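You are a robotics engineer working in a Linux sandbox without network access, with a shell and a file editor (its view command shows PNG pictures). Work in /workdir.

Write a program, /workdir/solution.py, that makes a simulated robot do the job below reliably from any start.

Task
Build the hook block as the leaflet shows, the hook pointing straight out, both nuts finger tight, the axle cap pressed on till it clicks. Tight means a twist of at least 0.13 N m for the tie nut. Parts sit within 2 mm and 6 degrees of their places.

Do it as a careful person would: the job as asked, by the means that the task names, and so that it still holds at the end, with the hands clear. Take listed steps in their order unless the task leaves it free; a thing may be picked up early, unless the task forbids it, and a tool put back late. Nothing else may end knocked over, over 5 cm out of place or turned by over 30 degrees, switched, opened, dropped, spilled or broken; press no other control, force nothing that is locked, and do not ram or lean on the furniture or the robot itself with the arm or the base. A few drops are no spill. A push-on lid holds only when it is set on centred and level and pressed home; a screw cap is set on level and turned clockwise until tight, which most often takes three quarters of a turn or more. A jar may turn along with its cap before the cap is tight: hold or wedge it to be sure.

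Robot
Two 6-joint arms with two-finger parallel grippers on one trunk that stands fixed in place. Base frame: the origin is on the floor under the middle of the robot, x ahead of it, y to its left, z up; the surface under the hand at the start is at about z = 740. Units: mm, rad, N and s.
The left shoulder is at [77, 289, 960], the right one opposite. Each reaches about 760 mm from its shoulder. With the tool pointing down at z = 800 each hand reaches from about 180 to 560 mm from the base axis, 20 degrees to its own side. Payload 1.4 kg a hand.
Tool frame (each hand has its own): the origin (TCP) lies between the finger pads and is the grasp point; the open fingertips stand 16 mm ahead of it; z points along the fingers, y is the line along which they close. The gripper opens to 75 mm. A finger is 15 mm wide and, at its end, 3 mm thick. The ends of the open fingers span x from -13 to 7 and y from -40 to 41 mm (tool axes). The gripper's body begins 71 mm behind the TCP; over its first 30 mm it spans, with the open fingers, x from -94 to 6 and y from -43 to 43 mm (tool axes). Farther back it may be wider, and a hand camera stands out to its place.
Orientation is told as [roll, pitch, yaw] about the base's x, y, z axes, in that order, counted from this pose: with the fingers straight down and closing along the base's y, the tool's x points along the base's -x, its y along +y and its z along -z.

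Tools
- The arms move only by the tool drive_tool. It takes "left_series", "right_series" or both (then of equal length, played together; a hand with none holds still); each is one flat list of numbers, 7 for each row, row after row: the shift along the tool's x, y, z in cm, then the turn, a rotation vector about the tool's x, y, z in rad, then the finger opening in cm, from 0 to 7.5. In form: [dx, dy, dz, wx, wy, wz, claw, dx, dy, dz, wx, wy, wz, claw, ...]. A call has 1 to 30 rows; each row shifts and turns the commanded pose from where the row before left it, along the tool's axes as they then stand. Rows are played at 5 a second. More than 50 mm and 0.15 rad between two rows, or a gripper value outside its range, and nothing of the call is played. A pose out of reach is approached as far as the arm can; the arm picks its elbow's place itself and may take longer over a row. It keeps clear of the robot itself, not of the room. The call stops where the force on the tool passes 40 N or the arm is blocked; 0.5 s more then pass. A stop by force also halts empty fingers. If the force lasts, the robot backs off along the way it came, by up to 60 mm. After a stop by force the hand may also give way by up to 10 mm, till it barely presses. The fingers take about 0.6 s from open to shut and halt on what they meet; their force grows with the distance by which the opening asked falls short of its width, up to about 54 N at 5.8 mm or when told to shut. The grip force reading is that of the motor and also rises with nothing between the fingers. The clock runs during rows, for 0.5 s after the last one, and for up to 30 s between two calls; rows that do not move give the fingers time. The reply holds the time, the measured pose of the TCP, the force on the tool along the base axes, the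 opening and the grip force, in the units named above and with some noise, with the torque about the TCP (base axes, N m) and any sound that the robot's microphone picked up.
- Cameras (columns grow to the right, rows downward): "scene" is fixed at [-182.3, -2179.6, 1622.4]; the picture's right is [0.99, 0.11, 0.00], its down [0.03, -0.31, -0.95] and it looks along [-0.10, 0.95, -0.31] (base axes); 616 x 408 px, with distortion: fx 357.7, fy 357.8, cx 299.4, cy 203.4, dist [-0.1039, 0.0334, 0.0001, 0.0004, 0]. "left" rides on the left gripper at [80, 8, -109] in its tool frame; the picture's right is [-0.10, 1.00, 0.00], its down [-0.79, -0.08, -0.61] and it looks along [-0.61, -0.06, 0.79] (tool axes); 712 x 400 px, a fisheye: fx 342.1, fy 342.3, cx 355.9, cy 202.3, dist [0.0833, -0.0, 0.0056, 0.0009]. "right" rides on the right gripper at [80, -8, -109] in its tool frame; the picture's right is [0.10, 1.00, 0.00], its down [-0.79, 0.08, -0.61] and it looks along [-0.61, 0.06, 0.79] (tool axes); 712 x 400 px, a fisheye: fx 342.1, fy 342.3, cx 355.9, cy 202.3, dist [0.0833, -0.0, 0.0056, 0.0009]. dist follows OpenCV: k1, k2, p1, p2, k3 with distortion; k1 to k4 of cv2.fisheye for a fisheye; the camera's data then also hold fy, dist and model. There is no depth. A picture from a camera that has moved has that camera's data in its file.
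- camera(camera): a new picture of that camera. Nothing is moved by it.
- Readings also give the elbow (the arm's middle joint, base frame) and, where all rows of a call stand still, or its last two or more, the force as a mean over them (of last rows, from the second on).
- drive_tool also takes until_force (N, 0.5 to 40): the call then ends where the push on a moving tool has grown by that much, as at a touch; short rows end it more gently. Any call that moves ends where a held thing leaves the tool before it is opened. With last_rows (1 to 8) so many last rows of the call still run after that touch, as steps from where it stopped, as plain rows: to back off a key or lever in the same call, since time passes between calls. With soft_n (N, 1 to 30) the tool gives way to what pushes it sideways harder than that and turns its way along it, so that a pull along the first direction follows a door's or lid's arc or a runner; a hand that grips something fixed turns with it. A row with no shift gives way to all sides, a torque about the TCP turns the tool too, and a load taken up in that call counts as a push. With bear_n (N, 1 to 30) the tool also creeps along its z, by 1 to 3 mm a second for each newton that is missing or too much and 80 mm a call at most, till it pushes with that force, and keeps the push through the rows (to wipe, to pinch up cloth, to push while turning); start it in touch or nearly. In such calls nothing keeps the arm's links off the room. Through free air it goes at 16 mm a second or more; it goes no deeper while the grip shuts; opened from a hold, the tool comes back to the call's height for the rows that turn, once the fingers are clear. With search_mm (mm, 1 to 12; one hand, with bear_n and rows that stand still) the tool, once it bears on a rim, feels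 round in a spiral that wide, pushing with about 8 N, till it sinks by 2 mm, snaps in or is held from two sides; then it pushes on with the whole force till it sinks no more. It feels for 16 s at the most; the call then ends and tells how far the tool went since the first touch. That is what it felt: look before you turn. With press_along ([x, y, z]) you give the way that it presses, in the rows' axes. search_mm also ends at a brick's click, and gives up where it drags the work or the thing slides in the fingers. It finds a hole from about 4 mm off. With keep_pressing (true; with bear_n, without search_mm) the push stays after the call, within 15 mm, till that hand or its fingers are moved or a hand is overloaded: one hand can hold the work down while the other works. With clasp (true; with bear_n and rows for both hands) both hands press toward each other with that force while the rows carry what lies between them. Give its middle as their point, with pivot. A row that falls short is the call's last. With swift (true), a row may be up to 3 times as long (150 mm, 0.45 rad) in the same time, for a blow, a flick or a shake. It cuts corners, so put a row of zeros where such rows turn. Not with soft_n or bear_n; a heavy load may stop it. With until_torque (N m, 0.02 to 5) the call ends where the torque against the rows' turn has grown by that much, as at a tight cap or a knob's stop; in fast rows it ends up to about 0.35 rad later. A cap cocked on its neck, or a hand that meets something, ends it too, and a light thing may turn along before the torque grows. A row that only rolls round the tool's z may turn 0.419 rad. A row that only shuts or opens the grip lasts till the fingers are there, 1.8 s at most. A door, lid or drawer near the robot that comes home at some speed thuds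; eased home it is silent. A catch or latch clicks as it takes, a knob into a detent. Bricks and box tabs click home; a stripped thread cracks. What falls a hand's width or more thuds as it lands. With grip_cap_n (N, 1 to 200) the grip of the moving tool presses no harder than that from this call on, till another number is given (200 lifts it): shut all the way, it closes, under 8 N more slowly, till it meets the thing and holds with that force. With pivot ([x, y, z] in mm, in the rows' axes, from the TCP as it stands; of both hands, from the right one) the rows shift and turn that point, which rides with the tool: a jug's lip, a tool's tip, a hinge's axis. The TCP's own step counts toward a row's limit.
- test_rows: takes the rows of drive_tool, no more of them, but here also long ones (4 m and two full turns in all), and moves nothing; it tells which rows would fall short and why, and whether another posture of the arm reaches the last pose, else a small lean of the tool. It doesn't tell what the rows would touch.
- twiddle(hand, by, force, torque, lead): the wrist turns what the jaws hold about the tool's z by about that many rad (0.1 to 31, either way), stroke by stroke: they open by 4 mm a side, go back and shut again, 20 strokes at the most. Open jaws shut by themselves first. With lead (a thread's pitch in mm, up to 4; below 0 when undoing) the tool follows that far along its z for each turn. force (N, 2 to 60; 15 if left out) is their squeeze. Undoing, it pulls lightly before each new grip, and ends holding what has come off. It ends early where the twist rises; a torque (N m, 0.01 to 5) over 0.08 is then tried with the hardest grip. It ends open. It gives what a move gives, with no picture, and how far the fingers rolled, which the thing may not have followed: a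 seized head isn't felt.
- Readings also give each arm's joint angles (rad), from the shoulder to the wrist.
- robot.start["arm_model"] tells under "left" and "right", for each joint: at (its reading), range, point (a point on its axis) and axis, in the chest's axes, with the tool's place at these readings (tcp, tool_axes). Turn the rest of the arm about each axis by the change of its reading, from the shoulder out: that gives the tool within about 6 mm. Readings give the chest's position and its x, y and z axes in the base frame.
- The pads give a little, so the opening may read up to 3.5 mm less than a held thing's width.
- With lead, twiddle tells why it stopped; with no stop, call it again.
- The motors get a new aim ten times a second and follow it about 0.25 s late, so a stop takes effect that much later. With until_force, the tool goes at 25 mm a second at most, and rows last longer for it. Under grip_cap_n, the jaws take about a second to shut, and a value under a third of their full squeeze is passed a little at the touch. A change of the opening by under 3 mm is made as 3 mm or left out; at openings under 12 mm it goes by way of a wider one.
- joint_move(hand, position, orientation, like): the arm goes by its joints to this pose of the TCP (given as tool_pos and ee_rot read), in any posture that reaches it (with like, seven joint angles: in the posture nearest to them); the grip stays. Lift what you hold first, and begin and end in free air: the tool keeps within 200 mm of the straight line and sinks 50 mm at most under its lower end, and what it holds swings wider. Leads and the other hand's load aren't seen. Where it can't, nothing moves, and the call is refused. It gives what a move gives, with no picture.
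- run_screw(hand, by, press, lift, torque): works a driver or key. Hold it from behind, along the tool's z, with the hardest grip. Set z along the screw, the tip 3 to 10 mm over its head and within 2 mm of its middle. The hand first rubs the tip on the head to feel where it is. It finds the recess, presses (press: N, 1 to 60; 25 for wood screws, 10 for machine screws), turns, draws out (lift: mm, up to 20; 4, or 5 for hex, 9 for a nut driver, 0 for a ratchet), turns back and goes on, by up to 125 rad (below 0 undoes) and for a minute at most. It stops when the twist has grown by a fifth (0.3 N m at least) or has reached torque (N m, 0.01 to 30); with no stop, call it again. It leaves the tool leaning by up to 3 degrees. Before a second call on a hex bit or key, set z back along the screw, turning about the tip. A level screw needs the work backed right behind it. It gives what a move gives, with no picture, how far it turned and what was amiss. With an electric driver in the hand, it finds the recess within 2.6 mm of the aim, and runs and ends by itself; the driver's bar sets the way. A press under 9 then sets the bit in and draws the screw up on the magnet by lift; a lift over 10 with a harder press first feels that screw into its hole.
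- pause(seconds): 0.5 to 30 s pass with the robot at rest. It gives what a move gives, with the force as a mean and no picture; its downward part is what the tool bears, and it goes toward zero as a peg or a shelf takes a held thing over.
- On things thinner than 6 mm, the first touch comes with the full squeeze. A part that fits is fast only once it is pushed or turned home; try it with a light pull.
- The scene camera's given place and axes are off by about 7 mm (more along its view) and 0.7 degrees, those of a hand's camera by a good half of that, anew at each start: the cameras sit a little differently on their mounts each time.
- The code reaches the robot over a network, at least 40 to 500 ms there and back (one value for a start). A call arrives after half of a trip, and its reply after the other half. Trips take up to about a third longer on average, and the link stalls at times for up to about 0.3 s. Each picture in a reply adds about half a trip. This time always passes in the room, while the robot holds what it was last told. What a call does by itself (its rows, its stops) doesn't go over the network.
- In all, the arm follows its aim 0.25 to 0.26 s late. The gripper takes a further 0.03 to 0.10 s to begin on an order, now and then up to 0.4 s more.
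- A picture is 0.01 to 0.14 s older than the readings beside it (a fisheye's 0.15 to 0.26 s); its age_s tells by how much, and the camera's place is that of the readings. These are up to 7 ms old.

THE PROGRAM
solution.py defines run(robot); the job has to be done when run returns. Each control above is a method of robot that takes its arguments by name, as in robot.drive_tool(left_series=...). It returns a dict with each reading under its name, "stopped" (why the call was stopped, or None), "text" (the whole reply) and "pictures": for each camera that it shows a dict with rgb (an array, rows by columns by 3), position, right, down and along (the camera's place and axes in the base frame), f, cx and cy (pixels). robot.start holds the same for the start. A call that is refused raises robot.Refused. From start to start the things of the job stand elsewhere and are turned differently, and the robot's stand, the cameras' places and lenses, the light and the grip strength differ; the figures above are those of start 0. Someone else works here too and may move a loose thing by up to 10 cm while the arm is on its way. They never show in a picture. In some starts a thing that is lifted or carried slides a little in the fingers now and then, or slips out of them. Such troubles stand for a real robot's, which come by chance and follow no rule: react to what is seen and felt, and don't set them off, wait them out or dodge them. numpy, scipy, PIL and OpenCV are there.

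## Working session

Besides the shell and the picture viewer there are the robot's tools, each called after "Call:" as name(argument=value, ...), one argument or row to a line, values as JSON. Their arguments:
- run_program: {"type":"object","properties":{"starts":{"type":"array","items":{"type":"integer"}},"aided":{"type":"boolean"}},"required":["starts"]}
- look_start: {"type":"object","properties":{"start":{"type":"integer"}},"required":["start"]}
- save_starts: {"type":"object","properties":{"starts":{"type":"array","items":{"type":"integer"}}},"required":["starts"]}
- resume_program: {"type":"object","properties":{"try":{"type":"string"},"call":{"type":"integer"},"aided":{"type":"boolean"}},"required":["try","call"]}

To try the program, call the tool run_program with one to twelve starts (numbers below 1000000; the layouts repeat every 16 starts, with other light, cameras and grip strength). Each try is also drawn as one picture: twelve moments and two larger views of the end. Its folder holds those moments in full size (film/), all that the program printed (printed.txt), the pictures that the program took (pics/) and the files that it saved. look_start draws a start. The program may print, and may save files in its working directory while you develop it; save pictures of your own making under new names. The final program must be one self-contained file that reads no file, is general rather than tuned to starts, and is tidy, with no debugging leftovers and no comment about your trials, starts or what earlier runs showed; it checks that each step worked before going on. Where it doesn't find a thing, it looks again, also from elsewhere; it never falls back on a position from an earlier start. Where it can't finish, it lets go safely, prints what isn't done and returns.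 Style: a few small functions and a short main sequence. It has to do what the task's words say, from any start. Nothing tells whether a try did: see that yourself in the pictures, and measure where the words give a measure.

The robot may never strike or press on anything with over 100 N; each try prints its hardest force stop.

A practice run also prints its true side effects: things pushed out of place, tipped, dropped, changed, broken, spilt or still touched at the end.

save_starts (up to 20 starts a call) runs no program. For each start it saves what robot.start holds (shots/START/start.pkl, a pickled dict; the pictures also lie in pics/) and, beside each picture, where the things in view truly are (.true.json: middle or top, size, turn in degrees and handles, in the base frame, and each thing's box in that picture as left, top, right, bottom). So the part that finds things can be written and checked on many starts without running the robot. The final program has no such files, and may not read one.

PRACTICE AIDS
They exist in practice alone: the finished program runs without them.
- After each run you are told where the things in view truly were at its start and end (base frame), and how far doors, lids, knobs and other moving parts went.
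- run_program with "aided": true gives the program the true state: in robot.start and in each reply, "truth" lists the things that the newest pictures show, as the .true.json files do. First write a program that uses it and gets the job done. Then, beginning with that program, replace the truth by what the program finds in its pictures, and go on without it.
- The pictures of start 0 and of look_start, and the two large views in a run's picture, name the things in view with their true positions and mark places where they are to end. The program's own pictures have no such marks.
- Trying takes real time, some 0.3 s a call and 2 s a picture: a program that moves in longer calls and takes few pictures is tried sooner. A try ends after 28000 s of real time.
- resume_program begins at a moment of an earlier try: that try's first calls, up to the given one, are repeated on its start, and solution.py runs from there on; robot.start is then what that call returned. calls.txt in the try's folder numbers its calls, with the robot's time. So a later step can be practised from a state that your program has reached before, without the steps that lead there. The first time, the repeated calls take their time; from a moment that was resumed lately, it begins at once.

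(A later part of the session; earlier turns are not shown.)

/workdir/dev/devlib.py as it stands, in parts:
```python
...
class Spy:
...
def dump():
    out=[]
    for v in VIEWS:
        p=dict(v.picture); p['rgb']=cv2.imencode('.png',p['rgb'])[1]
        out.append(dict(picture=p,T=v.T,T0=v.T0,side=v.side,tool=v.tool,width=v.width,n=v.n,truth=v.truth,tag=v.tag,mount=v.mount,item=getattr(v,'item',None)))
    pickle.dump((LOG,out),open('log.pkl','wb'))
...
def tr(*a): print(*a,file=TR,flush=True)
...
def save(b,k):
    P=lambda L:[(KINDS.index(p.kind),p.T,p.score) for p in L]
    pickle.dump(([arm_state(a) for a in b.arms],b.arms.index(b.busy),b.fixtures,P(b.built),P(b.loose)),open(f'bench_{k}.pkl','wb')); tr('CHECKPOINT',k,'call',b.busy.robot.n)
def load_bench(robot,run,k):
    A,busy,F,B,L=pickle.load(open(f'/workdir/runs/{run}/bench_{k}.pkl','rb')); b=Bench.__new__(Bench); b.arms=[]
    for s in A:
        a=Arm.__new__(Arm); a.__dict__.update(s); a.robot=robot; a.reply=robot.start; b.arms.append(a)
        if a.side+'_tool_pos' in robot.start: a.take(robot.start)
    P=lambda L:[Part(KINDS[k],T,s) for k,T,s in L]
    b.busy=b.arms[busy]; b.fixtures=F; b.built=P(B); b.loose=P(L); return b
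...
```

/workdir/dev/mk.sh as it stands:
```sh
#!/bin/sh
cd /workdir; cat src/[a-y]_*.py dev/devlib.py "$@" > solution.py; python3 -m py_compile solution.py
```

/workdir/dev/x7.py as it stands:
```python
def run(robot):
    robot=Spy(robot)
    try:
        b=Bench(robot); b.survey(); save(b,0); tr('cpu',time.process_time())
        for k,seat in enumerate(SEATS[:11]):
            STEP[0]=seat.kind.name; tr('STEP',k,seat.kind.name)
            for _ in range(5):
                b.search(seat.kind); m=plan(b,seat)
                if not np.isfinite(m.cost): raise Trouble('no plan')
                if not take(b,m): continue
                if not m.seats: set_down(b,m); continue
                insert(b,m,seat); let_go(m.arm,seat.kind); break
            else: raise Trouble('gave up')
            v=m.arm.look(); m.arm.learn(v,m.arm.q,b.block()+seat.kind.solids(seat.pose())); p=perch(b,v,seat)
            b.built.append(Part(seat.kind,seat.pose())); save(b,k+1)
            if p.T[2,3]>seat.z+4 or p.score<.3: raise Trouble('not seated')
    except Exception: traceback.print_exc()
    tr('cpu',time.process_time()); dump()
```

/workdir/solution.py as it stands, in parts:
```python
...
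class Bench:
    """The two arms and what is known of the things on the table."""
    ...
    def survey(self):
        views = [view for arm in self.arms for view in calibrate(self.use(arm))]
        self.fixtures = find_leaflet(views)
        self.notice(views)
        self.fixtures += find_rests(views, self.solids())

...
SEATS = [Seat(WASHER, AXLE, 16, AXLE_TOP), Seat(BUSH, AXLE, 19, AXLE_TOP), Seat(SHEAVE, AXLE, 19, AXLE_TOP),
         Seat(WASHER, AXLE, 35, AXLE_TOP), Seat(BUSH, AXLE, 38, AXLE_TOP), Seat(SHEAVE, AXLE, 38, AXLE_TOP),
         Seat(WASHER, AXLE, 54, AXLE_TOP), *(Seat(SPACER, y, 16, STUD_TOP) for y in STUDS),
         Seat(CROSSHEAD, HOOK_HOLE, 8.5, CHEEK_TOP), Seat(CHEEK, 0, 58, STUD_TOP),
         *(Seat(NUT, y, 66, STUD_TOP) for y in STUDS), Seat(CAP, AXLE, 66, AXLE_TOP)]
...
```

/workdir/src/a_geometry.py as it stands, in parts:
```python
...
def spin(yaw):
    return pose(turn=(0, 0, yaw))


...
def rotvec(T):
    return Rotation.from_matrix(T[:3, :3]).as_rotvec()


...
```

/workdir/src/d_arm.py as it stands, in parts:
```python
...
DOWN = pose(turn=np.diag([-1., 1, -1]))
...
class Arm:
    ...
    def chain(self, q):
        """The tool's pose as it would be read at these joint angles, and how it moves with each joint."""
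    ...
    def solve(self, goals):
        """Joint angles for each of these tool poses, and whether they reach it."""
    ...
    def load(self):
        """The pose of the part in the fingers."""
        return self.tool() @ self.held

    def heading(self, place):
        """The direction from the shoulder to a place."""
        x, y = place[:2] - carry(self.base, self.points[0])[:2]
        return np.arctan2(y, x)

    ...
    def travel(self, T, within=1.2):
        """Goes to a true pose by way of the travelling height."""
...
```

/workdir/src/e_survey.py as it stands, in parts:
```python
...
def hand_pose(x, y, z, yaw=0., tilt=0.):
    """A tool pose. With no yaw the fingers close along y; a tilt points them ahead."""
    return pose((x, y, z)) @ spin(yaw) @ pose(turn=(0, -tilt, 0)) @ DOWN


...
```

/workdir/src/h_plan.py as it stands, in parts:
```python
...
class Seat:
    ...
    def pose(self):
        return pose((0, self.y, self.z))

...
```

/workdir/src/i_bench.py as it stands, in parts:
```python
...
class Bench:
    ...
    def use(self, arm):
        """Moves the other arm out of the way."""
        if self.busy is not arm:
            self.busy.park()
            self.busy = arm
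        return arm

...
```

Call:
run_program(
  starts=[0,6,10,12],
  aided=true,
)

```text
start 0: the program ran to its end; ended at 140 s after 57 calls; force stops 0; side effects: hb washer2 is still touched; picture: runs/015_start0/film.png
truly, at the start (base frame, mm): sheave washer middle [367.0, 284.0, 741.0], turned -46.0 degrees; sheave bush middle [322.0, 18.0, 748.0], turned -3.0 degrees; rope sheave middle [382.0, 99.0, 748.0], turned -84.0 degrees; sheave washer middle [284.0, 250.0, 757.0], turned -105.0 degrees; sheave bush middle [534.0, 301.0, 748.0], turned 163.0 degrees; rope sheave middle [266.0, 238.0, 748.0], turned 80.0 degrees; sheave washer middle [428.0, 65.0, 750.0], turned -133.0 degrees; spacer tube middle [233.0, 24.0, 761.0], turned -116.0 degrees; spacer tube middle [325.0, -241.0, 761.0], turned -165.0 degrees; crosshead with hook middle [547.0, -262.0, 759.0], turned -85.0 degrees; drilled cheek middle [531.0, -440.0, 760.0], turned -64.0 degrees; tie nut middle [289.0, -305.0, 746.0], turned 132.0 degrees; tie nut middle [356.0, -558.0, 746.0], turned -174.0 degrees; axle cap middle [319.0, -137.0, 746.0], turned -132.0 degrees; studded cheek middle [415.0, -129.0, 786.0], turned -90.0 degrees; long washer rest middle [500.0, 140.0, 748.0], turned -90.0 degrees
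truly, at the end (base frame, mm): sheave washer middle [367.0, 284.0, 741.0], turned -46.0 degrees; sheave bush middle [322.0, 18.0, 748.0], turned -3.0 degrees; rope sheave middle [382.0, 99.0, 748.0], turned -84.0 degrees; sheave washer middle [284.0, 250.0, 757.0], turned -105.0 degrees; sheave bush middle [534.0, 301.0, 748.0], turned 163.0 degrees; rope sheave middle [266.0, 238.0, 748.0], turned 80.0 degrees; sheave washer middle [416.0, -104.0, 835.0], turned 165.0 degrees; spacer tube middle [233.0, 24.0, 761.0], turned -116.0 degrees; spacer tube middle [325.0, -241.0, 761.0], turned -165.0 degrees; crosshead with hook middle [547.0, -262.0, 759.0], turned -85.0 degrees; drilled cheek middle [531.0, -440.0, 760.0], turned -64.0 degrees; tie nut middle [289.0, -305.0, 746.0], turned 132.0 degrees; tie nut middle [356.0, -558.0, 746.0], turned -174.0 degrees; axle cap middle [319.0, -137.0, 746.0], turned -132.0 degrees; studded cheek middle [415.0, -129.0, 786.0], turned -90.0 degrees; long washer rest middle [500.0, 140.0, 748.0], turned -90.0 degrees
Traceback (most recent call last):
  File "solution.py", line 1258, in run
    insert(b,m,seat); let_go(m.arm,seat.kind); break
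    ~~~~~~^^^^^^^^^^
  File "solution.py", line 1138, in insert
    watch(arm, arm.look(), kind)
    ~~~~~^^^^^^^^^^^^^^^^^^^^^^^
  File "solution.py", line 1227, in g
    r=f(*a,**k); after(r,*a,**k); return r
  File "solution.py", line 1098, in watch
    T, edges, _ = fits[fits[1][1] > 1.15 * fits[0][1]]
                  ~~~~^^^^^^^^^^^^^^^^^^^^^^^^^^^^^^^^
TypeError: list indices must be integers or slices, not numpy.bool

start 6: the program ran to its end; ended at 140 s after 59 calls; force stops 0; side effects: hb washer0 is still touched; picture: runs/015_start6/film.png
truly, at the start (base frame, mm): sheave washer middle [354.0, 355.0, 741.0], turned -52.0 degrees; rope sheave middle [219.0, 190.0, 748.0], turned 85.0 degrees; sheave washer middle [445.0, 22.0, 741.0], turned -22.0 degrees; sheave bush middle [554.0, 96.0, 748.0], turned 113.0 degrees; rope sheave middle [332.0, 253.0, 748.0], turned -88.0 degrees; sheave washer middle [293.0, 100.0, 741.0], turned -78.0 degrees; spacer tube middle [308.0, 176.0, 761.0], turned -110.0 degrees; spacer tube middle [321.0, -257.0, 761.0], turned -145.0 degrees; crosshead with hook middle [488.0, -104.0, 759.0], turned 130.0 degrees; drilled cheek middle [465.0, -381.0, 760.0], turned -105.0 degrees; tie nut middle [467.0, -209.0, 746.0], turned 55.0 degrees; tie nut middle [269.0, -114.0, 746.0], turned 6.0 degrees; axle cap middle [221.0, -263.0, 746.0], turned 93.0 degrees; studded cheek middle [365.0, -79.0, 786.0], turned -90.0 degrees; long washer rest middle [450.0, 190.0, 748.0], turned -90.0 degrees; hook rest middle [350.0, -340.0, 748.0], turned -90.0 degrees
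truly, at the end (base frame, mm): sheave washer middle [365.0, -57.0, 836.0], turned 104.0 degrees; sheave bush middle [481.0, 2.0, 748.0], turned -167.0 degrees; rope sheave middle [219.0, 190.0, 748.0], turned 85.0 degrees; sheave washer middle [445.0, 22.0, 741.0], turned -22.0 degrees; sheave bush middle [554.0, 96.0, 748.0], turned 113.0 degrees; rope sheave middle [332.0, 253.0, 748.0], turned -88.0 degrees; sheave washer middle [293.0, 100.0, 741.0], turned -78.0 degrees; spacer tube middle [308.0, 176.0, 761.0], turned -110.0 degrees; spacer tube middle [321.0, -257.0, 761.0], turned -145.0 degrees; crosshead with hook middle [488.0, -104.0, 759.0], turned 130.0 degrees; drilled cheek middle [465.0, -381.0, 760.0], turned -105.0 degrees; tie nut middle [467.0, -209.0, 746.0], turned 55.0 degrees; tie nut middle [269.0, -114.0, 746.0], turned 6.0 degrees; axle cap middle [221.0, -263.0, 746.0], turned 93.0 degrees; studded cheek middle [365.0, -79.0, 786.0], turned -90.0 degrees; long washer rest middle [450.0, 190.0, 748.0], turned -90.0 degrees
Traceback (most recent call last):
  File "solution.py", line 1258, in run
    insert(b,m,seat); let_go(m.arm,seat.kind); break
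    ~~~~~~^^^^^^^^^^
  File "solution.py", line 1138, in insert
    watch(arm, arm.look(), kind)
    ~~~~~^^^^^^^^^^^^^^^^^^^^^^^
  File "solution.py", line 1227, in g
    r=f(*a,**k); after(r,*a,**k); return r
  File "solution.py", line 1098, in watch
    T, edges, _ = fits[fits[1][1] > 1.15 * fits[0][1]]
                  ~~~~^^^^^^^^^^^^^^^^^^^^^^^^^^^^^^^^
TypeError: list indices must be integers or slices, not numpy.bool

start 10: the program ran to its end; ended at 144 s after 60 calls; force stops 0; side effects: hb washer2 is still touched; picture: runs/015_start10/film.png
truly, at the start (base frame, mm): sheave washer middle [279.0, 228.0, 741.0], turned 1.0 degrees; sheave bush middle [497.0, -32.0, 748.0], turned 50.0 degrees; rope sheave middle [325.0, 189.0, 748.0], turned -102.0 degrees; sheave washer middle [289.0, -66.0, 741.0], turned -151.0 degrees; sheave bush middle [267.0, 281.0, 748.0], turned 117.0 degrees; rope sheave middle [567.0, 207.0, 748.0], turned 46.0 degrees; sheave washer middle [532.0, 207.0, 757.0], turned -47.0 degrees; spacer tube middle [231.0, -127.0, 761.0], turned 173.0 degrees; spacer tube middle [480.0, 35.0, 761.0], turned -86.0 degrees; crosshead with hook middle [307.0, -362.0, 777.0], turned 103.0 degrees; drilled cheek middle [444.0, -374.0, 760.0], turned -81.0 degrees; tie nut middle [460.0, -205.0, 746.0], turned -150.0 degrees; tie nut middle [224.0, -201.0, 746.0], turned 154.0 degrees; axle cap middle [277.0, -141.0, 746.0], turned 7.0 degrees; studded cheek middle [365.0, -79.0, 786.0], turned -90.0 degrees; hook rest middle [326.0, -352.0, 748.0], turned -100.0 degrees
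truly, at the end (base frame, mm): sheave washer middle [279.0, 228.0, 741.0], turned 1.0 degrees; sheave bush middle [497.0, -32.0, 748.0], turned 50.0 degrees; rope sheave middle [325.0, 189.0, 748.0], turned -102.0 degrees; sheave washer middle [289.0, -66.0, 741.0], turned -151.0 degrees; sheave bush middle [267.0, 281.0, 748.0], turned 117.0 degrees; rope sheave middle [567.0, 208.0, 748.0], turned 46.0 degrees; sheave washer middle [365.0, -54.0, 835.0], turned -138.0 degrees; spacer tube middle [231.0, -127.0, 761.0], turned 173.0 degrees; spacer tube middle [480.0, 35.0, 761.0], turned -86.0 degrees; crosshead with hook middle [307.0, -362.0, 777.0], turned 103.0 degrees; drilled cheek middle [444.0, -374.0, 760.0], turned -81.0 degrees; tie nut middle [460.0, -205.0, 746.0], turned -150.0 degrees; tie nut middle [224.0, -201.0, 746.0], turned 154.0 degrees; axle cap middle [277.0, -141.0, 746.0], turned 7.0 degrees; studded cheek middle [365.0, -79.0, 786.0], turned -90.0 degrees; hook rest middle [326.0, -352.0, 748.0], turned -100.0 degrees
Traceback (most recent call last):
  File "solution.py", line 1258, in run
    insert(b,m,seat); let_go(m.arm,seat.kind); break
    ~~~~~~^^^^^^^^^^
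  File "solution.py", line 1138, in insert
    watch(arm, arm.look(), kind)
    ~~~~~^^^^^^^^^^^^^^^^^^^^^^^
  File "solution.py", line 1227, in g
    r=f(*a,**k); after(r,*a,**k); return r
  File "solution.py", line 1098, in watch
    T, edges, _ = fits[fits[1][1] > 1.15 * fits[0][1]]
                  ~~~~^^^^^^^^^^^^^^^^^^^^^^^^^^^^^^^^
TypeError: list indices must be integers or slices, not numpy.bool

start 12: the program ran to its end; ended at 154 s after 59 calls; force stops 0; side effects: hb washer1 is still touched; picture: runs/015_start12/film.png
truly, at the start (base frame, mm): sheave washer middle [557.0, 95.0, 741.0], turned 170.0 degrees; sheave bush middle [289.0, -121.0, 748.0], turned -60.0 degrees; rope sheave middle [334.0, 153.0, 748.0], turned -140.0 degrees; sheave washer middle [485.0, -47.0, 746.0], turned -134.0 degrees; sheave bush middle [238.0, 293.0, 748.0], turned 102.0 degrees; rope sheave middle [342.0, 306.0, 748.0], turned -71.0 degrees; sheave washer middle [348.0, 55.0, 741.0], turned 166.0 degrees; spacer tube middle [262.0, -334.0, 761.0], turned -162.0 degrees; spacer tube middle [510.0, -104.0, 761.0], turned -149.0 degrees; crosshead with hook middle [402.0, -380.0, 764.0], turned -7.0 degrees; drilled cheek middle [559.0, -399.0, 760.0], turned -101.0 degrees; tie nut middle [263.0, -466.0, 746.0], turned -9.0 degrees; tie nut middle [279.0, -208.0, 746.0], turned 30.0 degrees; axle cap middle [616.0, -248.0, 746.0], turned -73.0 degrees; hook rest middle [400.0, -340.0, 748.0], turned -90.0 degrees; studded cheek middle [415.0, -79.0, 786.0], turned -90.0 degrees
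truly, at the end (base frame, mm): sheave washer middle [557.0, 95.0, 741.0], turned 170.0 degrees; sheave bush middle [289.0, -121.0, 748.0], turned -60.0 degrees; rope sheave middle [334.0, 153.0, 748.0], turned -140.0 degrees; sheave washer middle [415.0, -54.0, 838.0], turned -47.0 degrees; sheave bush middle [238.0, 293.0, 748.0], turned 102.0 degrees; rope sheave middle [342.0, 306.0, 748.0], turned -71.0 degrees; sheave washer middle [348.0, 55.0, 741.0], turned 166.0 degrees; spacer tube middle [262.0, -334.0, 761.0], turned -162.0 degrees; spacer tube middle [510.0, -104.0, 761.0], turned -149.0 degrees; crosshead with hook middle [402.0, -380.0, 764.0], turned -7.0 degrees; drilled cheek middle [559.0, -399.0, 760.0], turned -101.0 degrees; tie nut middle [279.0, -208.0, 746.0], turned 30.0 degrees; axle cap middle [616.0, -248.0, 746.0], turned -73.0 degrees; studded cheek middle [415.0, -79.0, 786.0], turned -90.0 degrees; long washer rest middle [500.0, 190.0, 748.0], turned -90.0 degrees; hook rest middle [400.0, -340.0, 748.0], turned -90.0 degrees
Traceback (most recent call last):
  File "solution.py", line 1258, in run
    insert(b,m,seat); let_go(m.arm,seat.kind); break
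    ~~~~~~^^^^^^^^^^
  File "solution.py", line 1138, in insert
    watch(arm, arm.look(), kind)
    ~~~~~^^^^^^^^^^^^^^^^^^^^^^^
  File "solution.py", line 1227, in g
    r=f(*a,**k); after(r,*a,**k); return r
  File "solution.py", line 1098, in watch
    T, edges, _ = fits[fits[1][1] > 1.15 * fits[0][1]]
                  ~~~~^^^^^^^^^^^^^^^^^^^^^^^^^^^^^^^^
TypeError: list indices must be integers or slices, not numpy.bool
```

```bash
cd /workdir && sed -i 's/    T, edges, _ = fits\[fits\[1\]\[1\] > 1.15 \* fits\[0\]\[1\]\]/    T, edges, _ = fits[1] if fits[1][1] > 1.15 * fits[0][1] else fits[0]/' src/j_handling.py && cat runs/015_start*/trace.txt && python3 - <<'EOF'
p='/workdir/dev/x7.py'; s=open(p).read()
s=s.replace("b=Bench(robot); b.survey(); save(b,0); tr('cpu',time.process_time())","""if RESUME: b=load_bench(robot,*RESUME); robot.n=int(open(f'/workdir/runs/{RESUME[0]}/trace.txt').read().split(f'CHECKPOINT {RESUME[1]} call ')[1].split()[0])
        else: b=Bench(robot); b.survey()
        save(b,len(b.built))""").replace("for k,seat in enumerate(SEATS[:11]):","for k,seat in list(enumerate(SEATS[:11]))[len(b.built):]:")
open(p,'w').write(s)
open('/workdir/dev/mk.sh','w').write('''#!/bin/sh
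# mk.sh dev/xN.py [run step]
cd /workdir; cat src/[a-y]_*.py dev/devlib.py $1 > solution.py
if [ -n "$2" ]; then echo "RESUME=('$2',$3)" >> solution.py; grep "CHECKPOINT $3 " runs/$2/trace.txt; else echo "RESUME=None" >> solution.py; fi
python3 -m py_compile solution.py
''')
EOF
dev/mk.sh dev/x7.py 015_start0 0
```

```text
CHECKPOINT 0 call 38
cpu 25.905151577
STEP 0 washer
 plan left 2.7 at [ 12. 196.   7.] tilts 0.15 0.60 goal [ 0. 24. 32.] seats
  locate True [ 12.2 194.2   7.2] true-est [0.2 0.1 1.4] tilt 28/25
  locate True [ 11.3 193.6   7.9] true-est [1.2 0.7 0.8] tilt 28/25
  jaws0 #53 tip [ 11.2 193.6  11.3] load [  8.7 194.8  27. ] F [-0.1, 0.6, 1.8] w 35.7  
  shift[ 0  0 30] #54 tip [ 11.4 192.7  38.9] load [ 11.4 192.7  36.8] F [0.3, -0.5, -2.3] w 35.7  
cpu 30.333922161
CHECKPOINT 0 call 38
cpu 25.582506042
STEP 0 washer
 plan left 2.3 at [168. 285.  16.] tilts 0.24 0.20 goal [ 0. 24. 32.] seats
  locate True [166.7 286.   16.3] 
  locate True [167.4 287.7  16.3] 
  press4 #54 tip [166.7 286.9  13.9] load [162.8 286.7  29.4] F [-5.7, 2.0, 6.6] w 51.9  
  jaws0 #55 tip [166.8 286.8  14.5] load [163.  286.6  30.1] F [-4.9, 1.2, 7.4] w 35.9  
  shift[ 0  0 30] #56 tip [167.3 287.8  38.5] load [168.4 287.8  37.8] F [1.6, -1.0, -1.7] w 35.9  
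cpu 30.740830354
CHECKPOINT 0 call 38
cpu 27.395257152
STEP 0 washer
 plan right 3.1 at [69. 32.  4.] tilts 0.17 0.40 goal [ 0. 24. 32.] seats
  locate True [70.2 31.9  3.8] true-est [-0.6  0.1  0.7] tilt 14/14
  locate True [69.8 32.6  4. ] true-est [-0.1 -0.6  0.5] tilt 14/12
  jaws0 #53 tip [68.3 31.8  4.4] load [65.2 31.3 20.1] F [2.9, 2.4, -0.5] w 35.9  
  shift[ 0  0 30] #54 tip [67.8 31.  33.3] load [68.4 31.1 31.7] F [-0.5, 0.2, -1.6] w 35.9  
cpu 32.130506459
CHECKPOINT 0 call 38
cpu 25.866871817
STEP 0 washer
 plan left 2.5 at [-11. 435.  -0.] tilts 0.19 0.20 goal [ 0. 24. 32.] seats
  locate True [-13.8 436.1   0.7] 
  locate True [-13.7 436.1   0.4] 
  press4 #53 tip [-14.4 435.4   1.5] load [-13.8 432.3  17.2] F [-2.8, 0.0, 7.6] w 51.9  
  jaws0 #54 tip [-16.2 434.9   1.7] load [-15.5 431.9  17.4] F [-1.8, 0.3, 5.5] w 36.0  
  shift[ 0  0 30] #55 tip [-15.4 435.8  29.2] load [-15.7 436.8  28.5] F [1.1, -1.1, -2.1] w 36.0  
cpu 31.22579692
CHECKPOINT 0 call 38
```

Call:
resume_program(
  try="015_start0",
  call=38,
  aided=true,
)

```text
start 0: the program ran to its end; ended at 652 s after 325 calls; force stops 0; side effects: none; picture: runs/016_start0/film.png
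truly, at the start (base frame, mm): sheave washer middle [367.0, 284.0, 741.0], turned -46.0 degrees; sheave bush middle [322.0, 18.0, 748.0], turned -3.0 degrees; rope sheave middle [382.0, 99.0, 748.0], turned -84.0 degrees; sheave washer middle [284.0, 250.0, 757.0], turned -105.0 degrees; sheave bush middle [534.0, 301.0, 748.0], turned 163.0 degrees; rope sheave middle [266.0, 238.0, 748.0], turned 80.0 degrees; sheave washer middle [428.0, 65.0, 750.0], turned -133.0 degrees; spacer tube middle [233.0, 24.0, 761.0], turned -116.0 degrees; spacer tube middle [325.0, -241.0, 761.0], turned -165.0 degrees; crosshead with hook middle [547.0, -262.0, 759.0], turned -85.0 degrees; drilled cheek middle [531.0, -440.0, 760.0], turned -64.0 degrees; tie nut middle [289.0, -305.0, 746.0], turned 132.0 degrees; tie nut middle [356.0, -558.0, 746.0], turned -174.0 degrees; axle cap middle [319.0, -137.0, 746.0], turned -132.0 degrees; studded cheek middle [415.0, -129.0, 786.0], turned -90.0 degrees; long washer rest middle [500.0, 140.0, 748.0], turned -90.0 degrees
truly, at the end (base frame, mm): sheave washer middle [415.0, -105.0, 776.0], turned -105.0 degrees; rope sheave middle [415.0, -105.0, 767.0], turned -115.0 degrees; sheave washer middle [285.0, 252.0, 757.0], turned -97.0 degrees; sheave bush middle [415.0, -105.0, 786.0], turned 103.0 degrees; rope sheave middle [266.0, 238.0, 748.0], turned 80.0 degrees; spacer tube middle [233.0, 24.0, 761.0], turned -116.0 degrees; spacer tube middle [325.0, -241.0, 761.0], turned -165.0 degrees; crosshead with hook middle [547.0, -262.0, 759.0], turned -85.0 degrees; drilled cheek middle [531.0, -440.0, 760.0], turned -64.0 degrees; tie nut middle [289.0, -305.0, 746.0], turned 132.0 degrees; tie nut middle [356.0, -558.0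, 746.0], turned -174.0 degrees; axle cap middle [319.0, -137.0, 746.0], turned -132.0 degrees; long washer rest middle [500.0, 140.0, 748.0], turned -90.0 degrees; hook rest middle [400.0, -390.0, 748.0], turned -90.0 degrees; cheek rest middle [531.0, -440.0, 748.0], turned -64.0 degrees; studded cheek middle [415.0, -129.0, 786.0], turned -90.0 degrees
Traceback (most recent call last):
  File "solution.py", line 1261, in run
    else: raise Trouble('gave up')
          ^^^^^^^^^^^^^^^^^^^^^^^^
<run_path>.Trouble: gave up
```

```bash
cd /workdir && cut -c1-175 runs/016_start0/trace.txt | head -150
```

```text
CHECKPOINT 0 call 38
STEP 0 washer
 plan left 2.7 at [ 12. 196.   7.] tilts 0.15 0.60 goal [ 0. 24. 32.] seats
  locate True [ 12.9 194.1   7. ] true-est [-0.5  0.3  1.6] tilt 28/28
  locate True [ 12.6 193.3   7. ] true-est [-0.2  1.1  1.6] tilt 28/28
  jaws0 #53 tip [ 11.7 193.3   8.6] load [ 10.  193.8  24.5] F [4.2, -1.9, 2.1] w 35.7  
  shift[ 0  0 30] #54 tip [ 12.4 192.3  37.2] load [ 12.2 192.5  35.1] F [2.2, -1.3, -0.9] w 35.7  
  watch #58  at [ 0.2 22.2 95.6] lean [0.2 0.2] held [-1.  -0.2 17.5] true-est [0.8 2.8 0.9] tilt 1/0
  watch #62 jig 0.76 [0.5 1.1 0.1] at [ 1.2 24.7 78.9] lean [ 0.5 -0.7] held [-1.3 -0.3 17.5] true-est [-0.2  2.3  0.6] tilt 1/1
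  watch #64 jig 0.75 [ 0.1  0.3 -0.1] at [ 0.1 25.9 75.6] lean [-0.  -0.6] held [-1.2 -0.4 17.5] true-est [-0.1  2.1 -0.1] tilt 0/1
  watch #66 jig 0.77 [-0.   0.2 -0. ] at [-0.1 24.  77.8] lean [-0.1  0.3] held [-1.2 -0.4 17.5] true-est [0.1 2.  0.7] tilt 1/0
  shift[  0.    0.  -10.9] #67 tip [ 0.2 24.4 69.6] load [-0.1 22.5 69.1] F [-0.1, 0.6, 1.1] w 35.7  
  shift[  0.    0.  -37.1] #68 tip [ 0.7 24.6 32.7] load [ 0.3 22.8 32.1] F [-2.3, 1.5, 1.0] w 35.7  
  jaws52.0 #69 tip [ 0.7 24.7 31.9] load [ 0.3 22.9 31.4] F [0.6, -2.3, 0.4] w 51.8  
  shift[ 0  0 50] #70 tip [ 1.6 25.5 81. ] load [ 1.3 23.6 80.4] F [-0.2, 0.0, -0.7] w 51.8  
  perch 0.60 [ 0.   0.  -0.3] true-est [ 0.   0.  -0.5] tilt 0/0
CHECKPOINT 1 call 71
STEP 1 bush
 plan right 2.5 at [-93. 147.  -0.] tilts 0.00 0.00 goal [ 0. 24. 32.] seats
  locate True [-93.4 147.2  -0.1] true-est [ 0.4 -0.2  0.1] tilt 0/0
  locate True [-94.2 147.7  -0.7] true-est [ 1.3 -0.6  0.7] tilt 0/1
  jaws0 #86 tip [-92.6 146.9   3.3] load [-92.7 146.6  19.3] F [0.9, 2.6, 2.3] w 22.8  
  shift[ 0  0 30] #87 tip [-92.8 146.5  31.6] load [-93.8 147.6  28.6] F [0.1, 0.3, -2.3] w 22.8  
  watch #92  at [-0.2 24.2 94.1] lean [-0.7 -0.2] held [-0.8 -0.1 19.5] true-est [ 0.3 -0.1  0.9] tilt 0/1
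  watch #97 jig 0.83 [ 0.3  0.2 -0.6] at [-0.7 23.7 77.6] lean [-0.3  0. ] held [-1.  -0.  19.7] true-est [-0.2  0.3  1.4] tilt 1/0
  watch #99 jig 0.82 [0.1 0.1 0.2] at [ 0.9 24.4 78.9] lean [-0.5 -0.2] held [-1.1 -0.1 19.8] true-est [-0.8 -0.3  1.1] tilt 0/1
  watch #101 jig 0.82 [-0.1  0.4 -0.2] at [ 0.2 24.2 77.9] lean [ 0.2 -0.1] held [-1.1 -0.  19.8] true-est [-0.2 -0.1  1.1] tilt 1/0
  shift[  0.    0.  -10.9] #102 tip [-0.9 24.  71.4] load [ 0.2 23.9 67.5] F [1.2, 0.0, 0.0] w 22.8  
  shift[  0.    0.  -35.5] #103 tip [-1.6 24.8 34.7] load [-0.5 24.7 30.9] F [-0.3, 0.1, 0.3] w 22.8  
  jaws38.0 #104 tip [-2.3 24.2 33.3] load [-1.2 24.1 29.5] F [2.2, 1.3, -0.9] w 37.4  
  shift[ 0  0 50] #105 tip [-0.6 24.3 83.2] load [ 0.4 24.2 79.3] F [-0.5, 0.2, -1.3] w 37.4  
  perch 0.35 [-0.1 -0.1 -0.4] true-est [0. 0. 0.] tilt 0/0
CHECKPOINT 2 call 106
STEP 2 sheave
 plan right 3.0 at [-34. 228.   0.] tilts 0.00 0.00 goal [ 0. 24. 67.] seats
  locate True [-32.  227.5   0.8] true-est [-1.   0.5 -0.8] tilt 0/0
  locate True [-33.  228.6   1.4] true-est [-0.  -0.6 -1.4] tilt 0/0
  jaws0 #121 tip [-45.3 205.9  10.9] load [-46.2 206.5   7. ] F [-1.1, -1.6, 2.0] w 30.8  
  shift[ 0  0 30] #122 tip [-47.6 203.5  35.3] load [-36.6 225.8  25.9] F [0.4, 0.3, -5.6] w 30.4  
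  watch #127 jig 0.81 [ 0.  -0.2 -0.1] at [ 0.9 23.1 92.6] lean [-0.1  2.2] held [ -0.5 -25.6  26.3] true-est [-0.9  0.6 -0.6] tilt 2/2
  watch #131 jig 0.73 [ 0.1  0.3 -0.4] at [-0.  24.4 78.5] lean [0.  0.1] held [ -0.5 -25.7  26.4] true-est [ 0.   0.6 -0.5] tilt 0/0
  shift[  0.    0.  -11.6] #132 tip [-21.9  10.9  77.9] load [-0.  24.8 68. ] F [-0.1, -1.0, -2.9] w 30.4  
  shift[ 0.  0. -1.] #133 tip [-22.8  10.4  76.1] load [-0.9 24.2 66.2] F [0.4, 0.9, -2.2] w 30.4  
  jaws41.5 #134 tip [-20.7  11.8  77.2] load [ 1.3 25.6 67.5] F [1.9, 1.4, -1.4] w 41.3  
  shift[ 0  0 50] #135 tip [-20.5  11.8 125.4] load [  1.5  25.6 115.8] F [1.0, 0.0, -1.1] w 41.3  
  perch 0.61 [ 0.5 -0.2  0.2] true-est [0. 0. 0.] tilt 0/0
CHECKPOINT 3 call 136
STEP 3 washer
 plan left 3.7 at [-132.  379.   16.] tilts 0.39 0.40 goal [ 0. 24. 46.] seats
  locate True [-131.8  380.2   16.3] true-est [ 0.8 -1.2 -0.8] tilt 0/1
  locate True [-131.4  380.1   16.4] true-est [ 0.4 -1.1 -0.9] tilt 0/1
  press4 #150 tip [-133.8  379.5   18.7] load [-132.4  380.4   17.7] F [-2.5, 1.9, 7.8] w 51.8  
  jaws0 #151 tip [-130.7  377.2   21.1] load [-129.2  378.1   20.2] F [-0.6, -1.7, 6.8] w 9.4 : the held thing left the tool; the commanded pose is now the  
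  jaws52.0 #152 tip [-131.   377.1   21.1] load [-130.4  377.8   19.8] F [1.9, -0.6, -0.4] w 51.8  
  shift[ 0.  0. 55.] #153 tip [-132.1  376.6   75.2] load [-131.5  377.3   73.8] F [1.3, 0.3, -1.3] w 51.8  
 plan left 6.3 at [-131.  380.   16.] tilts 0.39 0.40 goal [ 0. 24. 46.] seats
  locate True [-130.9  380.2   16.1] true-est [ 0.9  0.8 -0.6] tilt 0/1
  locate True [-130.5  380.1   16.1] true-est [ 0.5  0.9 -0.6] tilt 0/1
  press4 #167 tip [-131.2  380.    32.4] load [-130.4  379.6   31. ] F [-0.2, -0.1, 1.3] w 52.1  
  jaws0 #168 tip [-130.8  380.4   31.6] load [-130.   380.    30.2] F [0.1, 0.4, 0.5] w 0.0  
  jaws52.0 #169 tip [-130.8  380.4   31.6] load [-130.   380.    30.2] F [0.8, 0.0, 0.4] w 51.8  
  shift[ 0.  0. 55.] #170 tip [-130.1  380.6   85.9] load [-129.3  380.2   84.5] F [1.1, 0.3, -1.7] w 51.8  
 plan left 9.4 at [-130.  380.   16.] tilts 0.39 0.40 goal [ 0. 24. 46.] seats
  locate True [-130.4  380.5   16.2] true-est [ 0.4  0.6 -0.7] tilt 0/1
  locate True [-129.6  381.    16.2] true-est [-0.4 -0.  -0.7] tilt 0/0
  press4 #184 tip [-130.4  380.8   39.6] load [-129.5  380.8   38.3] F [2.6, -0.3, -1.9] w 51.8  
  jaws0 #185 tip [-129.9  380.6   39.6] load [-129.   380.6   38.2] F [-1.3, -0.2, 0.2] w 0.0  
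  jaws52.0 #186 tip [-129.9  380.6   39.6] load [-129.   380.6   38.2] F [0.2, 0.0, 0.7] w 52.1  
  shift[ 0.  0. 55.] #187 tip [-130.1  380.8   94.3] load [-129.2  380.8   92.9] F [1.2, -0.9, -1.3] w 52.1  
 plan left 10.5 at [-48. 413.  -1.] tilts 0.27 0.25 goal [ 0. 24. 59.] seats
  locate True [-50.6 413.6   0.1] true-est [ 2.6 -0.6 -0.6] tilt 0/1
  locate True [-50.5 413.1   0.1] true-est [ 2.5 -0.1 -0.6] tilt 0/0
  press4 #201 tip [-53.  412.7   2.7] load [-53.1 412.7   1.1] F [0.9, 1.3, 6.1] w 51.8  
  jaws0 #202 tip [-57.9 413.7   6. ] load [-58.  413.7   4.4] F [-1.9, -0.2, 1.8] w 11.2 : the held thing left the tool; the commanded pose is now the  
  jaws52.0 #203 tip [-57.  414.2   5.6] load [-56.1 413.9   4.2] F [-1.4, 0.5, 2.3] w 51.8  
  shift[ 0.  0. 55.] #204 tip [-55.9 414.3  58.8] load [-55.  414.   57.5] F [0.1, -1.0, -1.4] w 51.8  
 plan left 9.2 at [-50. 413.   0.] tilts 0.39 0.40 goal [ 0. 24. 46.] seats
  locate True [-66.1 415.2  -0.6] true-est [0.1 0.9 0.1] tilt 0/0
  locate True [-66.1 415.4   0.1] true-est [ 0.1  0.6 -0.6] tilt 0/0
  press4 #212 tip [-66.6 415.7   2.7] load [-65.4 414.6   2.2] F [2.5, 0.4, 2.0] w 51.4  
  jaws0 #213 tip [-65.3 416.    2.8] load [-64.2 414.9   2.3] F [-1.9, -0.5, 3.1] w 35.7  
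  shift[ 0  0 30] #214 tip [-66.2 415.6  31.2] load [-65.6 414.9  29.8] F [-0.2, -0.4, -1.6] w 35.7  
  watch #216 jig 0.76 [-0.6 -0.6  0.3] at [ 1.1 23.9 94.7] lean [ 0.2 -0.5] held [-1.2 -0.1 17.7] true-est [-1.1 -1.9 -0.2] tilt 0/1
  watch #220 jig 0.68 [-0.1 -0.7 -0.6] at [-0.1 23.2 78. ] lean [-0.3 -0.2] held [-1.3 -0.2 17.8] true-est [ 0.1 -0.2 -0.5] tilt 0/0
  watch #222 jig 0.68 [-0.2 -0.2 -0. ] at [ 0.4 23.8 78.5] lean [-0.3 -0.1] held [-1.4 -0.2 17.9] true-est [-0.4  0.2  0. ] tilt 1/0
  shift[  0.    0.  -11.5] #223 tip [-0.9 24.8 72.7] load [-0.1 23.  71.5] F [-1.0, 0.1, 4.0] w 35.7  
  watch #228 jig 0.66 [0.2 0.1 0.1] at [-0.8 24.6 78.4] lean [0.  0.8] held [-1.1 -0.4 17.8] true-est [ 0.8  0.4 -0.9] tilt 5/1
  watch #230 jig 0.69 [0.6 0.4 0.3] at [ 2.4 24.1 80.8] lean [-0.4  1. ] held [-1.2 -0.5 17.6] true-est [ 0.6 -0.2 -0.3] tilt 5/1
  watch #232 jig 0.75 [ 0.6  0.6 -0. ] at [ 0.3 24.7 76.4] lean [ 2.1 -3.2] held [-0.6 -0.5 18.6] true-est [0.6 0.4 0.2] tilt 6/4
  watch #234 jig 0.70 [-0.6 -0.2 -0.3] at [-0.3 23.3 76.9] lean [ 1.4 -2.5] held [-1.7 -0.5 19. ] true-est [0.3 0.7 0.7] tilt 3/3
  watch #236 jig 0.71 [-0.5 -0.7  0. ] at [-0.8 22.7 77. ] lean [ 0.  -0.2] held [-1.8 -0.4 19.1] true-est [-0.2  1.3  0.5] tilt 0/0
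  watch #238 jig 0.73 [-0.1 -0.1  0.1] at [-0.4 24.2 77.8] lean [-0.  -0.1] held [-1.9 -0.4 19.2] true-est [-0.6  0.8  0.7] tilt 0/0
  shift[  0.    0.  -10.8] #239 tip [-0.6 26.3 73. ] load [ 0.7 23.3 71.1] F [0.1, -0.9, 2.7] w 35.7  
  press8 search #240 tip [-0.8 26.5 34.4] load [ 0.4 23.5 32.6] F [-7.1, 6.3, 11.0] w 35.7  
  shift[ 0.   0.  13.4] #241 tip [-1.6 25.6 39.8] load [-0.3 22.6 38. ] F [1.1, -1.9, -2.9] w 35.7  
  jaws52.0 #242 tip [-4.9 30.7 38. ] load [-3.7 27.7 36.1] F [1.2, -1.2, -2.0] w 51.8  
  shift[ 0  0 50] #243 tip [-5.6 32.4 87.3] load [-4.4 29.4 85.4] F [1.9, -1.4, -2.0] w 51.8  
  perch 0.68 [-0.2 -0.  -0.3] true-est [ 0.   0.  -0.5] tilt 0/0
CHECKPOINT 4 call 244
STEP 4 bush
 plan left 3.3 at [120. 430.  -0.] tilts 0.40 0.40 goal [ 0. 24. 46.] seats
  locate True [118.8 430.3  -0.1] true-est [ 0.2 -0.2  0.1] tilt 0/0
  locate True [118.7 431.7   0.5] true-est [ 0.3 -1.6 -0.5] tilt 0/0
  jaws0 #260 tip [118.4 430.6   5.7] load [121.4 430.2   3.6] F [0.3, -0.8, 0.5] w 22.8  
  shift[ 0  0 30] #261 tip [117.2 430.8  33.3] load [118.2 430.8  28.9] F [0.3, 0.7, -1.2] w 22.8  
  watch #264 jig 0.77 [-0.2 -0.2  0.1] at [ 0.1 24.4 93.6] lean [-0.1  0.1] held [ 1.6 -0.2 20.9] true-est [-0.   1.5  0.4] tilt 1/0
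  watch #269 jig 0.72 [0.5 0.6 0. ] at [ 1.  24.1 78.2] lean [ 0.1 -0.1] held [ 1.5 -0.2 21.1] true-est [-1.   0.9  0.8] tilt 1/0
  watch #271 jig 0.73 [ 0.4  0.5 -0.3] at [ 0.  25.1 77.2] lean [-0.1  0.2] held [ 1.3 -0.2 21.3] true-est [-1.   1.8  0.8] tilt 1/0
  watch #273 jig 0.71 [ 0.1 -0.3  0.3] at [ 1.4 23.4 79.7] lean [-0.2  0.4] held [ 1.2 -0.3 21.4] true-est [-0.3  1.5  1.3] tilt 1/0
  watch #275 jig 0.71 [ 0.3  0.5 -0.2] at [ 0.6 24.6 76.9] lean [ 0.  -0.2] held [ 1.2 -0.3 21.6] true-est [-0.6  1.4  1.1] tilt 1/0
  watch #277 jig 0.73 [ 0.1 -0.  -0.1] at [-0.3 23.8 76.8] lean [ 0.1 -0.1] held [ 1.  -0.3 21.8] true-est [-0.7  2.3  1.2] tilt 1/0
  shift[ 0.   0.  -9.9] #278 tip [-0.2 23.7 75.3] load [ 0.3 22.4 69.5] F [1.3, -2.0, 0.5] w 22.8  
  shift[  0.    0.  -23.5] #279 tip [ 0.3 23.8 50.9] load [ 0.8 22.6 45.1] F [2.6, -3.1, -0.4] w 22.8  
  jaws38.0 #280 tip [ 0.1 24.3 50.6] load [ 0.5 23.1 44.8] F [-1.6, 1.2, -1.1] w 37.8  
  shift[ 0  0 50] #281 tip [-0.3 24.9 98.7] load [ 0.2 23.6 92.9] F [0.8, -0.5, -2.3] w 37.8  
  perch 0.34 [-0.1  0.1 -0.1] true-est [0. 0. 0.] tilt 0/0
CHECKPOINT 5 call 282
STEP 5 sheave
 plan left 24.0 at [-150.  367.    0.] tilts 0.40 0.40 goal [ 0. 24. 67.] seats
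  locate True [-150.5  366.6    0.9] true-est [ 1.5  0.4 -0.9] tilt 0/0
  locate True [-150.2  366.     0.7] true-est [ 1.2  1.  -0.7] tilt 0/0
  jaws0 #298 tip [-171.8  352.7   37.7] load [-171.2  351.4   32. ] F [0.3, 0.1, 0.5] w 0.0  
  jaws41.5 #299 tip [-171.8  352.7   37.6] load [-151.1  366.7   27.2] F [0.8, -0.9, 0.1] w 41.6  
  shift[ 0.  0. 55.] #300 tip [-172.2  353.9   91.4] load [-151.5  367.9   80.9] F [-0.1, 0.9, -1.9] w 41.6  
 plan left 26.9 at [-150.  366.    1.] tilts 0.40 0.40 goal [ 0. 24. 67.] seats
  locate True [-150.4  365.7    1. ] true-est [ 1.4  1.3 -1. ] tilt 0/0
  locate True [-150.2  365.5    1.1] true-est [ 1.3  1.5 -1.1] tilt 0/0
  jaws0 #315 tip [-171.4  352.    37.5] load [-150.7  366.1   27.1] F [1.2, -0.4, -1.5] w 0.0  
  jaws41.5 #316 tip [-171.4  352.    37.4] load [-150.7  366.1   27. ] F [0.5, 0.2, -1.0] w 41.6  
  shift[ 0.  0. 55.] #317 tip [-172.7  352.2   92.5] load [-152.1  366.4   82.2] F [-0.3, -0.4, -1.1] w 41.6  
 plan left 29.8 at [-150.  366.    1.] tilts 0.40 0.40 goal [ 0. 24. 67.] seats
  locate True [-150.3  365.6    0.8] true-est [ 1.3  1.4 -0.8] tilt 0/0
  locate True [-149.9  366.6    0.6] true-est [ 0.9  0.4 -0.6] tilt 0/0
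  jaws0 #331 tip [-171.3  351.5   37.8] load [-150.7  365.6   27.4] F [-0.7, -0.5, -0.3] w 0.0  
  jaws41.5 #332 tip [-171.3  351.7   37.8] load [-150.7  365.8   27.5] F [1.1, -0.1, 0.3] w 41.3  
  shift[ 0.  0. 55.] #333 tip [-170.5  350.7   92.6] load [-149.8  364.8   82.3] F [0.0, -0.5, -1.6] w 41.3  
 plan left 32.9 at [-150.  367.    1.] tilts 0.40 0.40 goal [ 0. 24. 67.] seats
  locate True [-150.4  365.6    0.6] true-est [ 1.4  1.4 -0.6] tilt 0/0
  locate True [-150.1  366.     0.7] true-est [ 1.1  0.9 -0.7] tilt 0/0
  jaws0 #347 tip [-170.2  351.1   37.9] load [-149.5  365.2   27.5] F [1.1, -1.1, 0.8] w 0.0  
  jaws41.5 #348 tip [-170.   351.5   37.9] load [-149.2  365.5   27.6] F [-1.9, -1.2, 0.1] w 40.9  
  shift[ 0.  0. 55.] #349 tip [-169.5  350.4   92. ] load [-148.6  364.3   81.6] F [0.6, 0.3, -2.1] w 40.9  
 plan left 35.9 at [-150.  366.    1.] tilts 0.40 0.40 goal [ 0. 24. 67.] seats
  locate True [-150.4  365.9    0.6] true-est [ 1.4  1.1 -0.6] tilt 0/0
  locate True [-150.2  366.1    0.9] true-est [ 1.2  0.9 -0.9] tilt 0/0
  jaws0 #361 tip [-170.8  351.7   36.8] load [-150.1  365.8   26.3] F [0.0, 0.1, 0.3] w 0.0  
  jaws41.5 #362 tip [-170.7  351.9   36.8] load [-150.1  366.    26.4] F [-0.6, -0.5, 1.2] w 40.9  
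  shift[ 0.  0. 55.] #363 tip [-171.1  351.9   91.6] load [-150.4  366.    81.2] F [-0.7, -0.7, -2.0] w 40.9  
cpu 69.706107167
```

```bash
cd /workdir && cat > dev/calls.py <<'EOF'
import pickle,sys,numpy as np
LOG,V=pickle.load(open(f'/workdir/runs/{sys.argv[1]}/log.pkl','rb')); a,b=int(sys.argv[2]),int(sys.argv[3])
for _,n,name,kw,r in LOG:
    if a<=n<=b and name!='camera':
        h='left' if 'left_series' in kw or kw.get('hand')=='left' else 'right'
        s=np.reshape(kw.get(h+'_series',[0]*7),(-1,7))
        print(n,name,h[0],len(s),(s[:,:3].sum(0)*10).round(1),{k:v for k,v in kw.items() if 'series' not in k and k!='press_along'},r[h+'_tool_pos'],r[h+'_joint angles'],r[h+'_ft_force'],r[h+'_gripper_width'],r['stopped'] or '',{k:v for k,v in r.items() if ' ' in k and k.split('_')[-1] not in('joint angles','mean force') and 'chest' not in k and 'allow' not in k} or '')
        if len(sys.argv)>4: print(r['text'][-int(sys.argv[4]):])
EOF
python3 dev/calls.py 016_start0 160 167; python3 dev/calls.py 016_start0 296 297 700; python3 dev/calls.py 016_start0 240 240 500
```

```text
160 drive_tool l 3 [-2.   0.6  0.7] {} [279.4, 252.8, 797.9] [0.155, -0.03, 0.0, 2.667, 0.164, 1.412, -0.326] [-2.3, 1.1, -0.2] 74.9  
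162 drive_tool l 3 [1.4 0.2 4. ] {} [279.6, 252.5, 793.8] [0.147, -0.014, 0.0, 2.679, 0.133, 1.4, -0.326] [-3.9, 0.2, 0.6] 52.1  
163 drive_tool l 3 [0.2 0.3 0. ] {} [279.7, 252.9, 793.5] [0.141, -0.012, 0.0, 2.679, 0.131, 1.391, -0.328] [0.1, -1.6, -0.4] 52.1  
164 drive_tool l 3 [ 0.  -0.1 -0.2] {} [279.7, 252.9, 793.5] [0.141, -0.012, 0.0, 2.679, 0.131, 1.391, -0.328] [0.2, -0.7, 0.5] 52.1  
165 drive_tool l 3 [ 0.  -0.1 -0.2] {} [279.4, 252.1, 793.1] [0.15, -0.014, 0.0, 2.683, 0.126, 1.401, -0.33] [2.1, -1.3, -1.5] 52.1  
166 drive_tool l 6 [ 7.3  1.4 17.2] {} [279.5, 252.2, 786.5] [0.152, 0.016, 0.0, 2.695, 0.082, 1.401, -0.33] [0.1, 1.1, 2.4] 52.1  {'left hand out of reach, approached as far as the arm can': "row 3 (row 3: the arm would meet the robot's body; short by 4.0 mm and 0.0 rad)"}
167 drive_tool l 6 [0. 0. 0.] {'bear_n': 4} [279.5, 252.2, 786.4] [0.152, 0.016, 0.0, 2.695, 0.082, 1.401, -0.33] [-0.2, -0.1, 1.3] 52.1  {'left hand out of reach, approached as far as the arm can': "row 1 (row 1: the arm would meet the robot's body; short by 0.0 mm and 0.0 rad)"}
296 drive_tool l 3 [1.  0.3 4.8] {} [239.3, 227.1, 792.5] [0.272, -0.122, 0.0, 2.779, 0.183, 1.292, -0.604] [1.3, -0.1, 0.5] 42.7  {'left hand out of reach, approached as far as the arm can': "row 1 (row 1: the arm would meet the robot's body; short by 5.0 mm and 0.0 rad)"}
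ft_joint angles: [0.272, -0.122, 0.0, 2.779, 0.183, 1.292, -0.604]
left_elbow: [48.1, 303.1, 1222.1]
left hand out of reach, approached as far as the arm can: row 1 (row 1: the arm would meet the robot's body; short by 5.0 mm and 0.0 rad)
right_tool_pos: [222.7, -483.8, 965.7]
right_ee_rot: [-0.028, -0.017, 0.0]
right_ft_force: [0.2, 0.9, -0.5]
right_wrist_torque: [-0.01, 0.01, 0.01]
right_gripper_width: 41.3
right_finger_force: 0.0
right_joint angles: [-0.721, -0.01, 0.0, 1.89, 1.23, 1.58, -0.721]
right_elbow: [73.0, -311.1, 1223.9]
left joints allow a turn about the tool's z of: [0.698, 0.0]
chest position: [-0.2, -0.1, 960.1]
chest axes: [[1.0, 0.0, 0.0], [0.0, 1.0, 0.0], [0.0, 0.0, 1.0]]
297 drive_tool l 7 [ 9.9  1.  25.2] {} [239.3, 227.1, 792.5] [0.272, -0.122, 0.0, 2.779, 0.183, 1.292, -0.604] [0.5, -0.1, 0.4] 42.7  {'left hand out of reach, approached as far as the arm can': "row 1 (row 1: the arm would meet the robot's body; short by 6.0 mm and 0.0 rad)"}
ft_joint angles: [0.272, -0.122, 0.0, 2.779, 0.183, 1.292, -0.604]
left_elbow: [48.1, 303.1, 1222.1]
left hand out of reach, approached as far as the arm can: row 1 (row 1: the arm would meet the robot's body; short by 6.0 mm and 0.0 rad)
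right_tool_pos: [222.7, -483.8, 965.7]
right_ee_rot: [-0.028, -0.017, 0.0]
right_ft_force: [-0.1, -0.1, 0.8]
right_wrist_torque: [0.01, 0.0, -0.02]
right_gripper_width: 41.3
right_finger_force: 0.0
right_joint angles: [-0.721, -0.01, 0.0, 1.89, 1.23, 1.58, -0.721]
right_elbow: [73.0, -311.1, 1223.9]
left joints allow a turn about the tool's z of: [0.698, 0.0]
chest position: [-0.2, -0.1, 960.1]
chest axes: [[1.0, 0.0, 0.0], [0.0, 1.0, 0.0], [0.0, 0.0, 1.0]]
240 drive_tool l 6 [0. 0. 0.] {'bear_n': 8, 'search_mm': 4} [410.0, -95.6, 792.1] [0.808, 0.859, 0.0, 1.408, 0.353, 1.398, -0.188] [-7.1, 6.3, 11.0] 35.7  {'the left tool went since the first touch': [0.1, 0.1, -0.1]}
ight_ft_force: [-0.6, -0.5, 0.1]
right_mean force: [0.06, -0.03, -0.02]
right_wrist_torque: [0.0, -0.03, -0.01]
right_gripper_width: 41.3
right_finger_force: 0.0
right_joint angles: [-0.721, -0.01, 0.0, 1.89, 1.23, 1.58, -0.721]
right_elbow: [73.0, -311.1, 1223.9]
left joints allow a turn about the tool's z of: [1.92, -2.269]
the left tool went since the first touch: [0.1, 0.1, -0.1]
chest position: [-0.4, -0.0, 960.1]
chest axes: [[1.0, 0.0, 0.0002], [0.0, 1.0, -0.0001], [-0.0002, 0.0001, 1.0]]
```

```bash
cd /workdir && cat > dev/x8.py <<'EOF'
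def run(robot):
    robot=Spy(robot); b=load_bench(robot,*RESUME); rng=np.random.default_rng(0); out=[]
    a=b.arms[1]; b.use(a); a.travel(a.base@hand_pose(380,200,900))
    while len(out)<420:
        T=a.base@hand_pose(rng.uniform(190,400),rng.uniform(-250,450),rng.choice([760,760,830,900]),0,0)
        T=T@DOWN@spin(a.heading(T[:3,3])+rng.uniform(-1.8,1.8))@pose(turn=(0,-rng.choice([-.5,-.25,0,0,.2,.4,.6,.75]),0))@DOWN
        q,ok=a.solve(T)
        if not ok: continue
        way=a.chain(np.linspace(a.q,q,5))[0]; way[0]=a.reading; rows=[]
        for A,B in zip(way,way[1:]): D=inv(A)@B; rows+=[*(D[:3,3]/10),*rotvec(D),7.5]
        r=robot.test_rows(left_series=[float(x) for x in rows]); out.append((way[-1],q,r['text']))
    pickle.dump(out,open('tests.pkl','wb')); print(out[0][2])
EOF
dev/mk.sh dev/x8.py 015_start0 0
```

```text
CHECKPOINT 0 call 38
```

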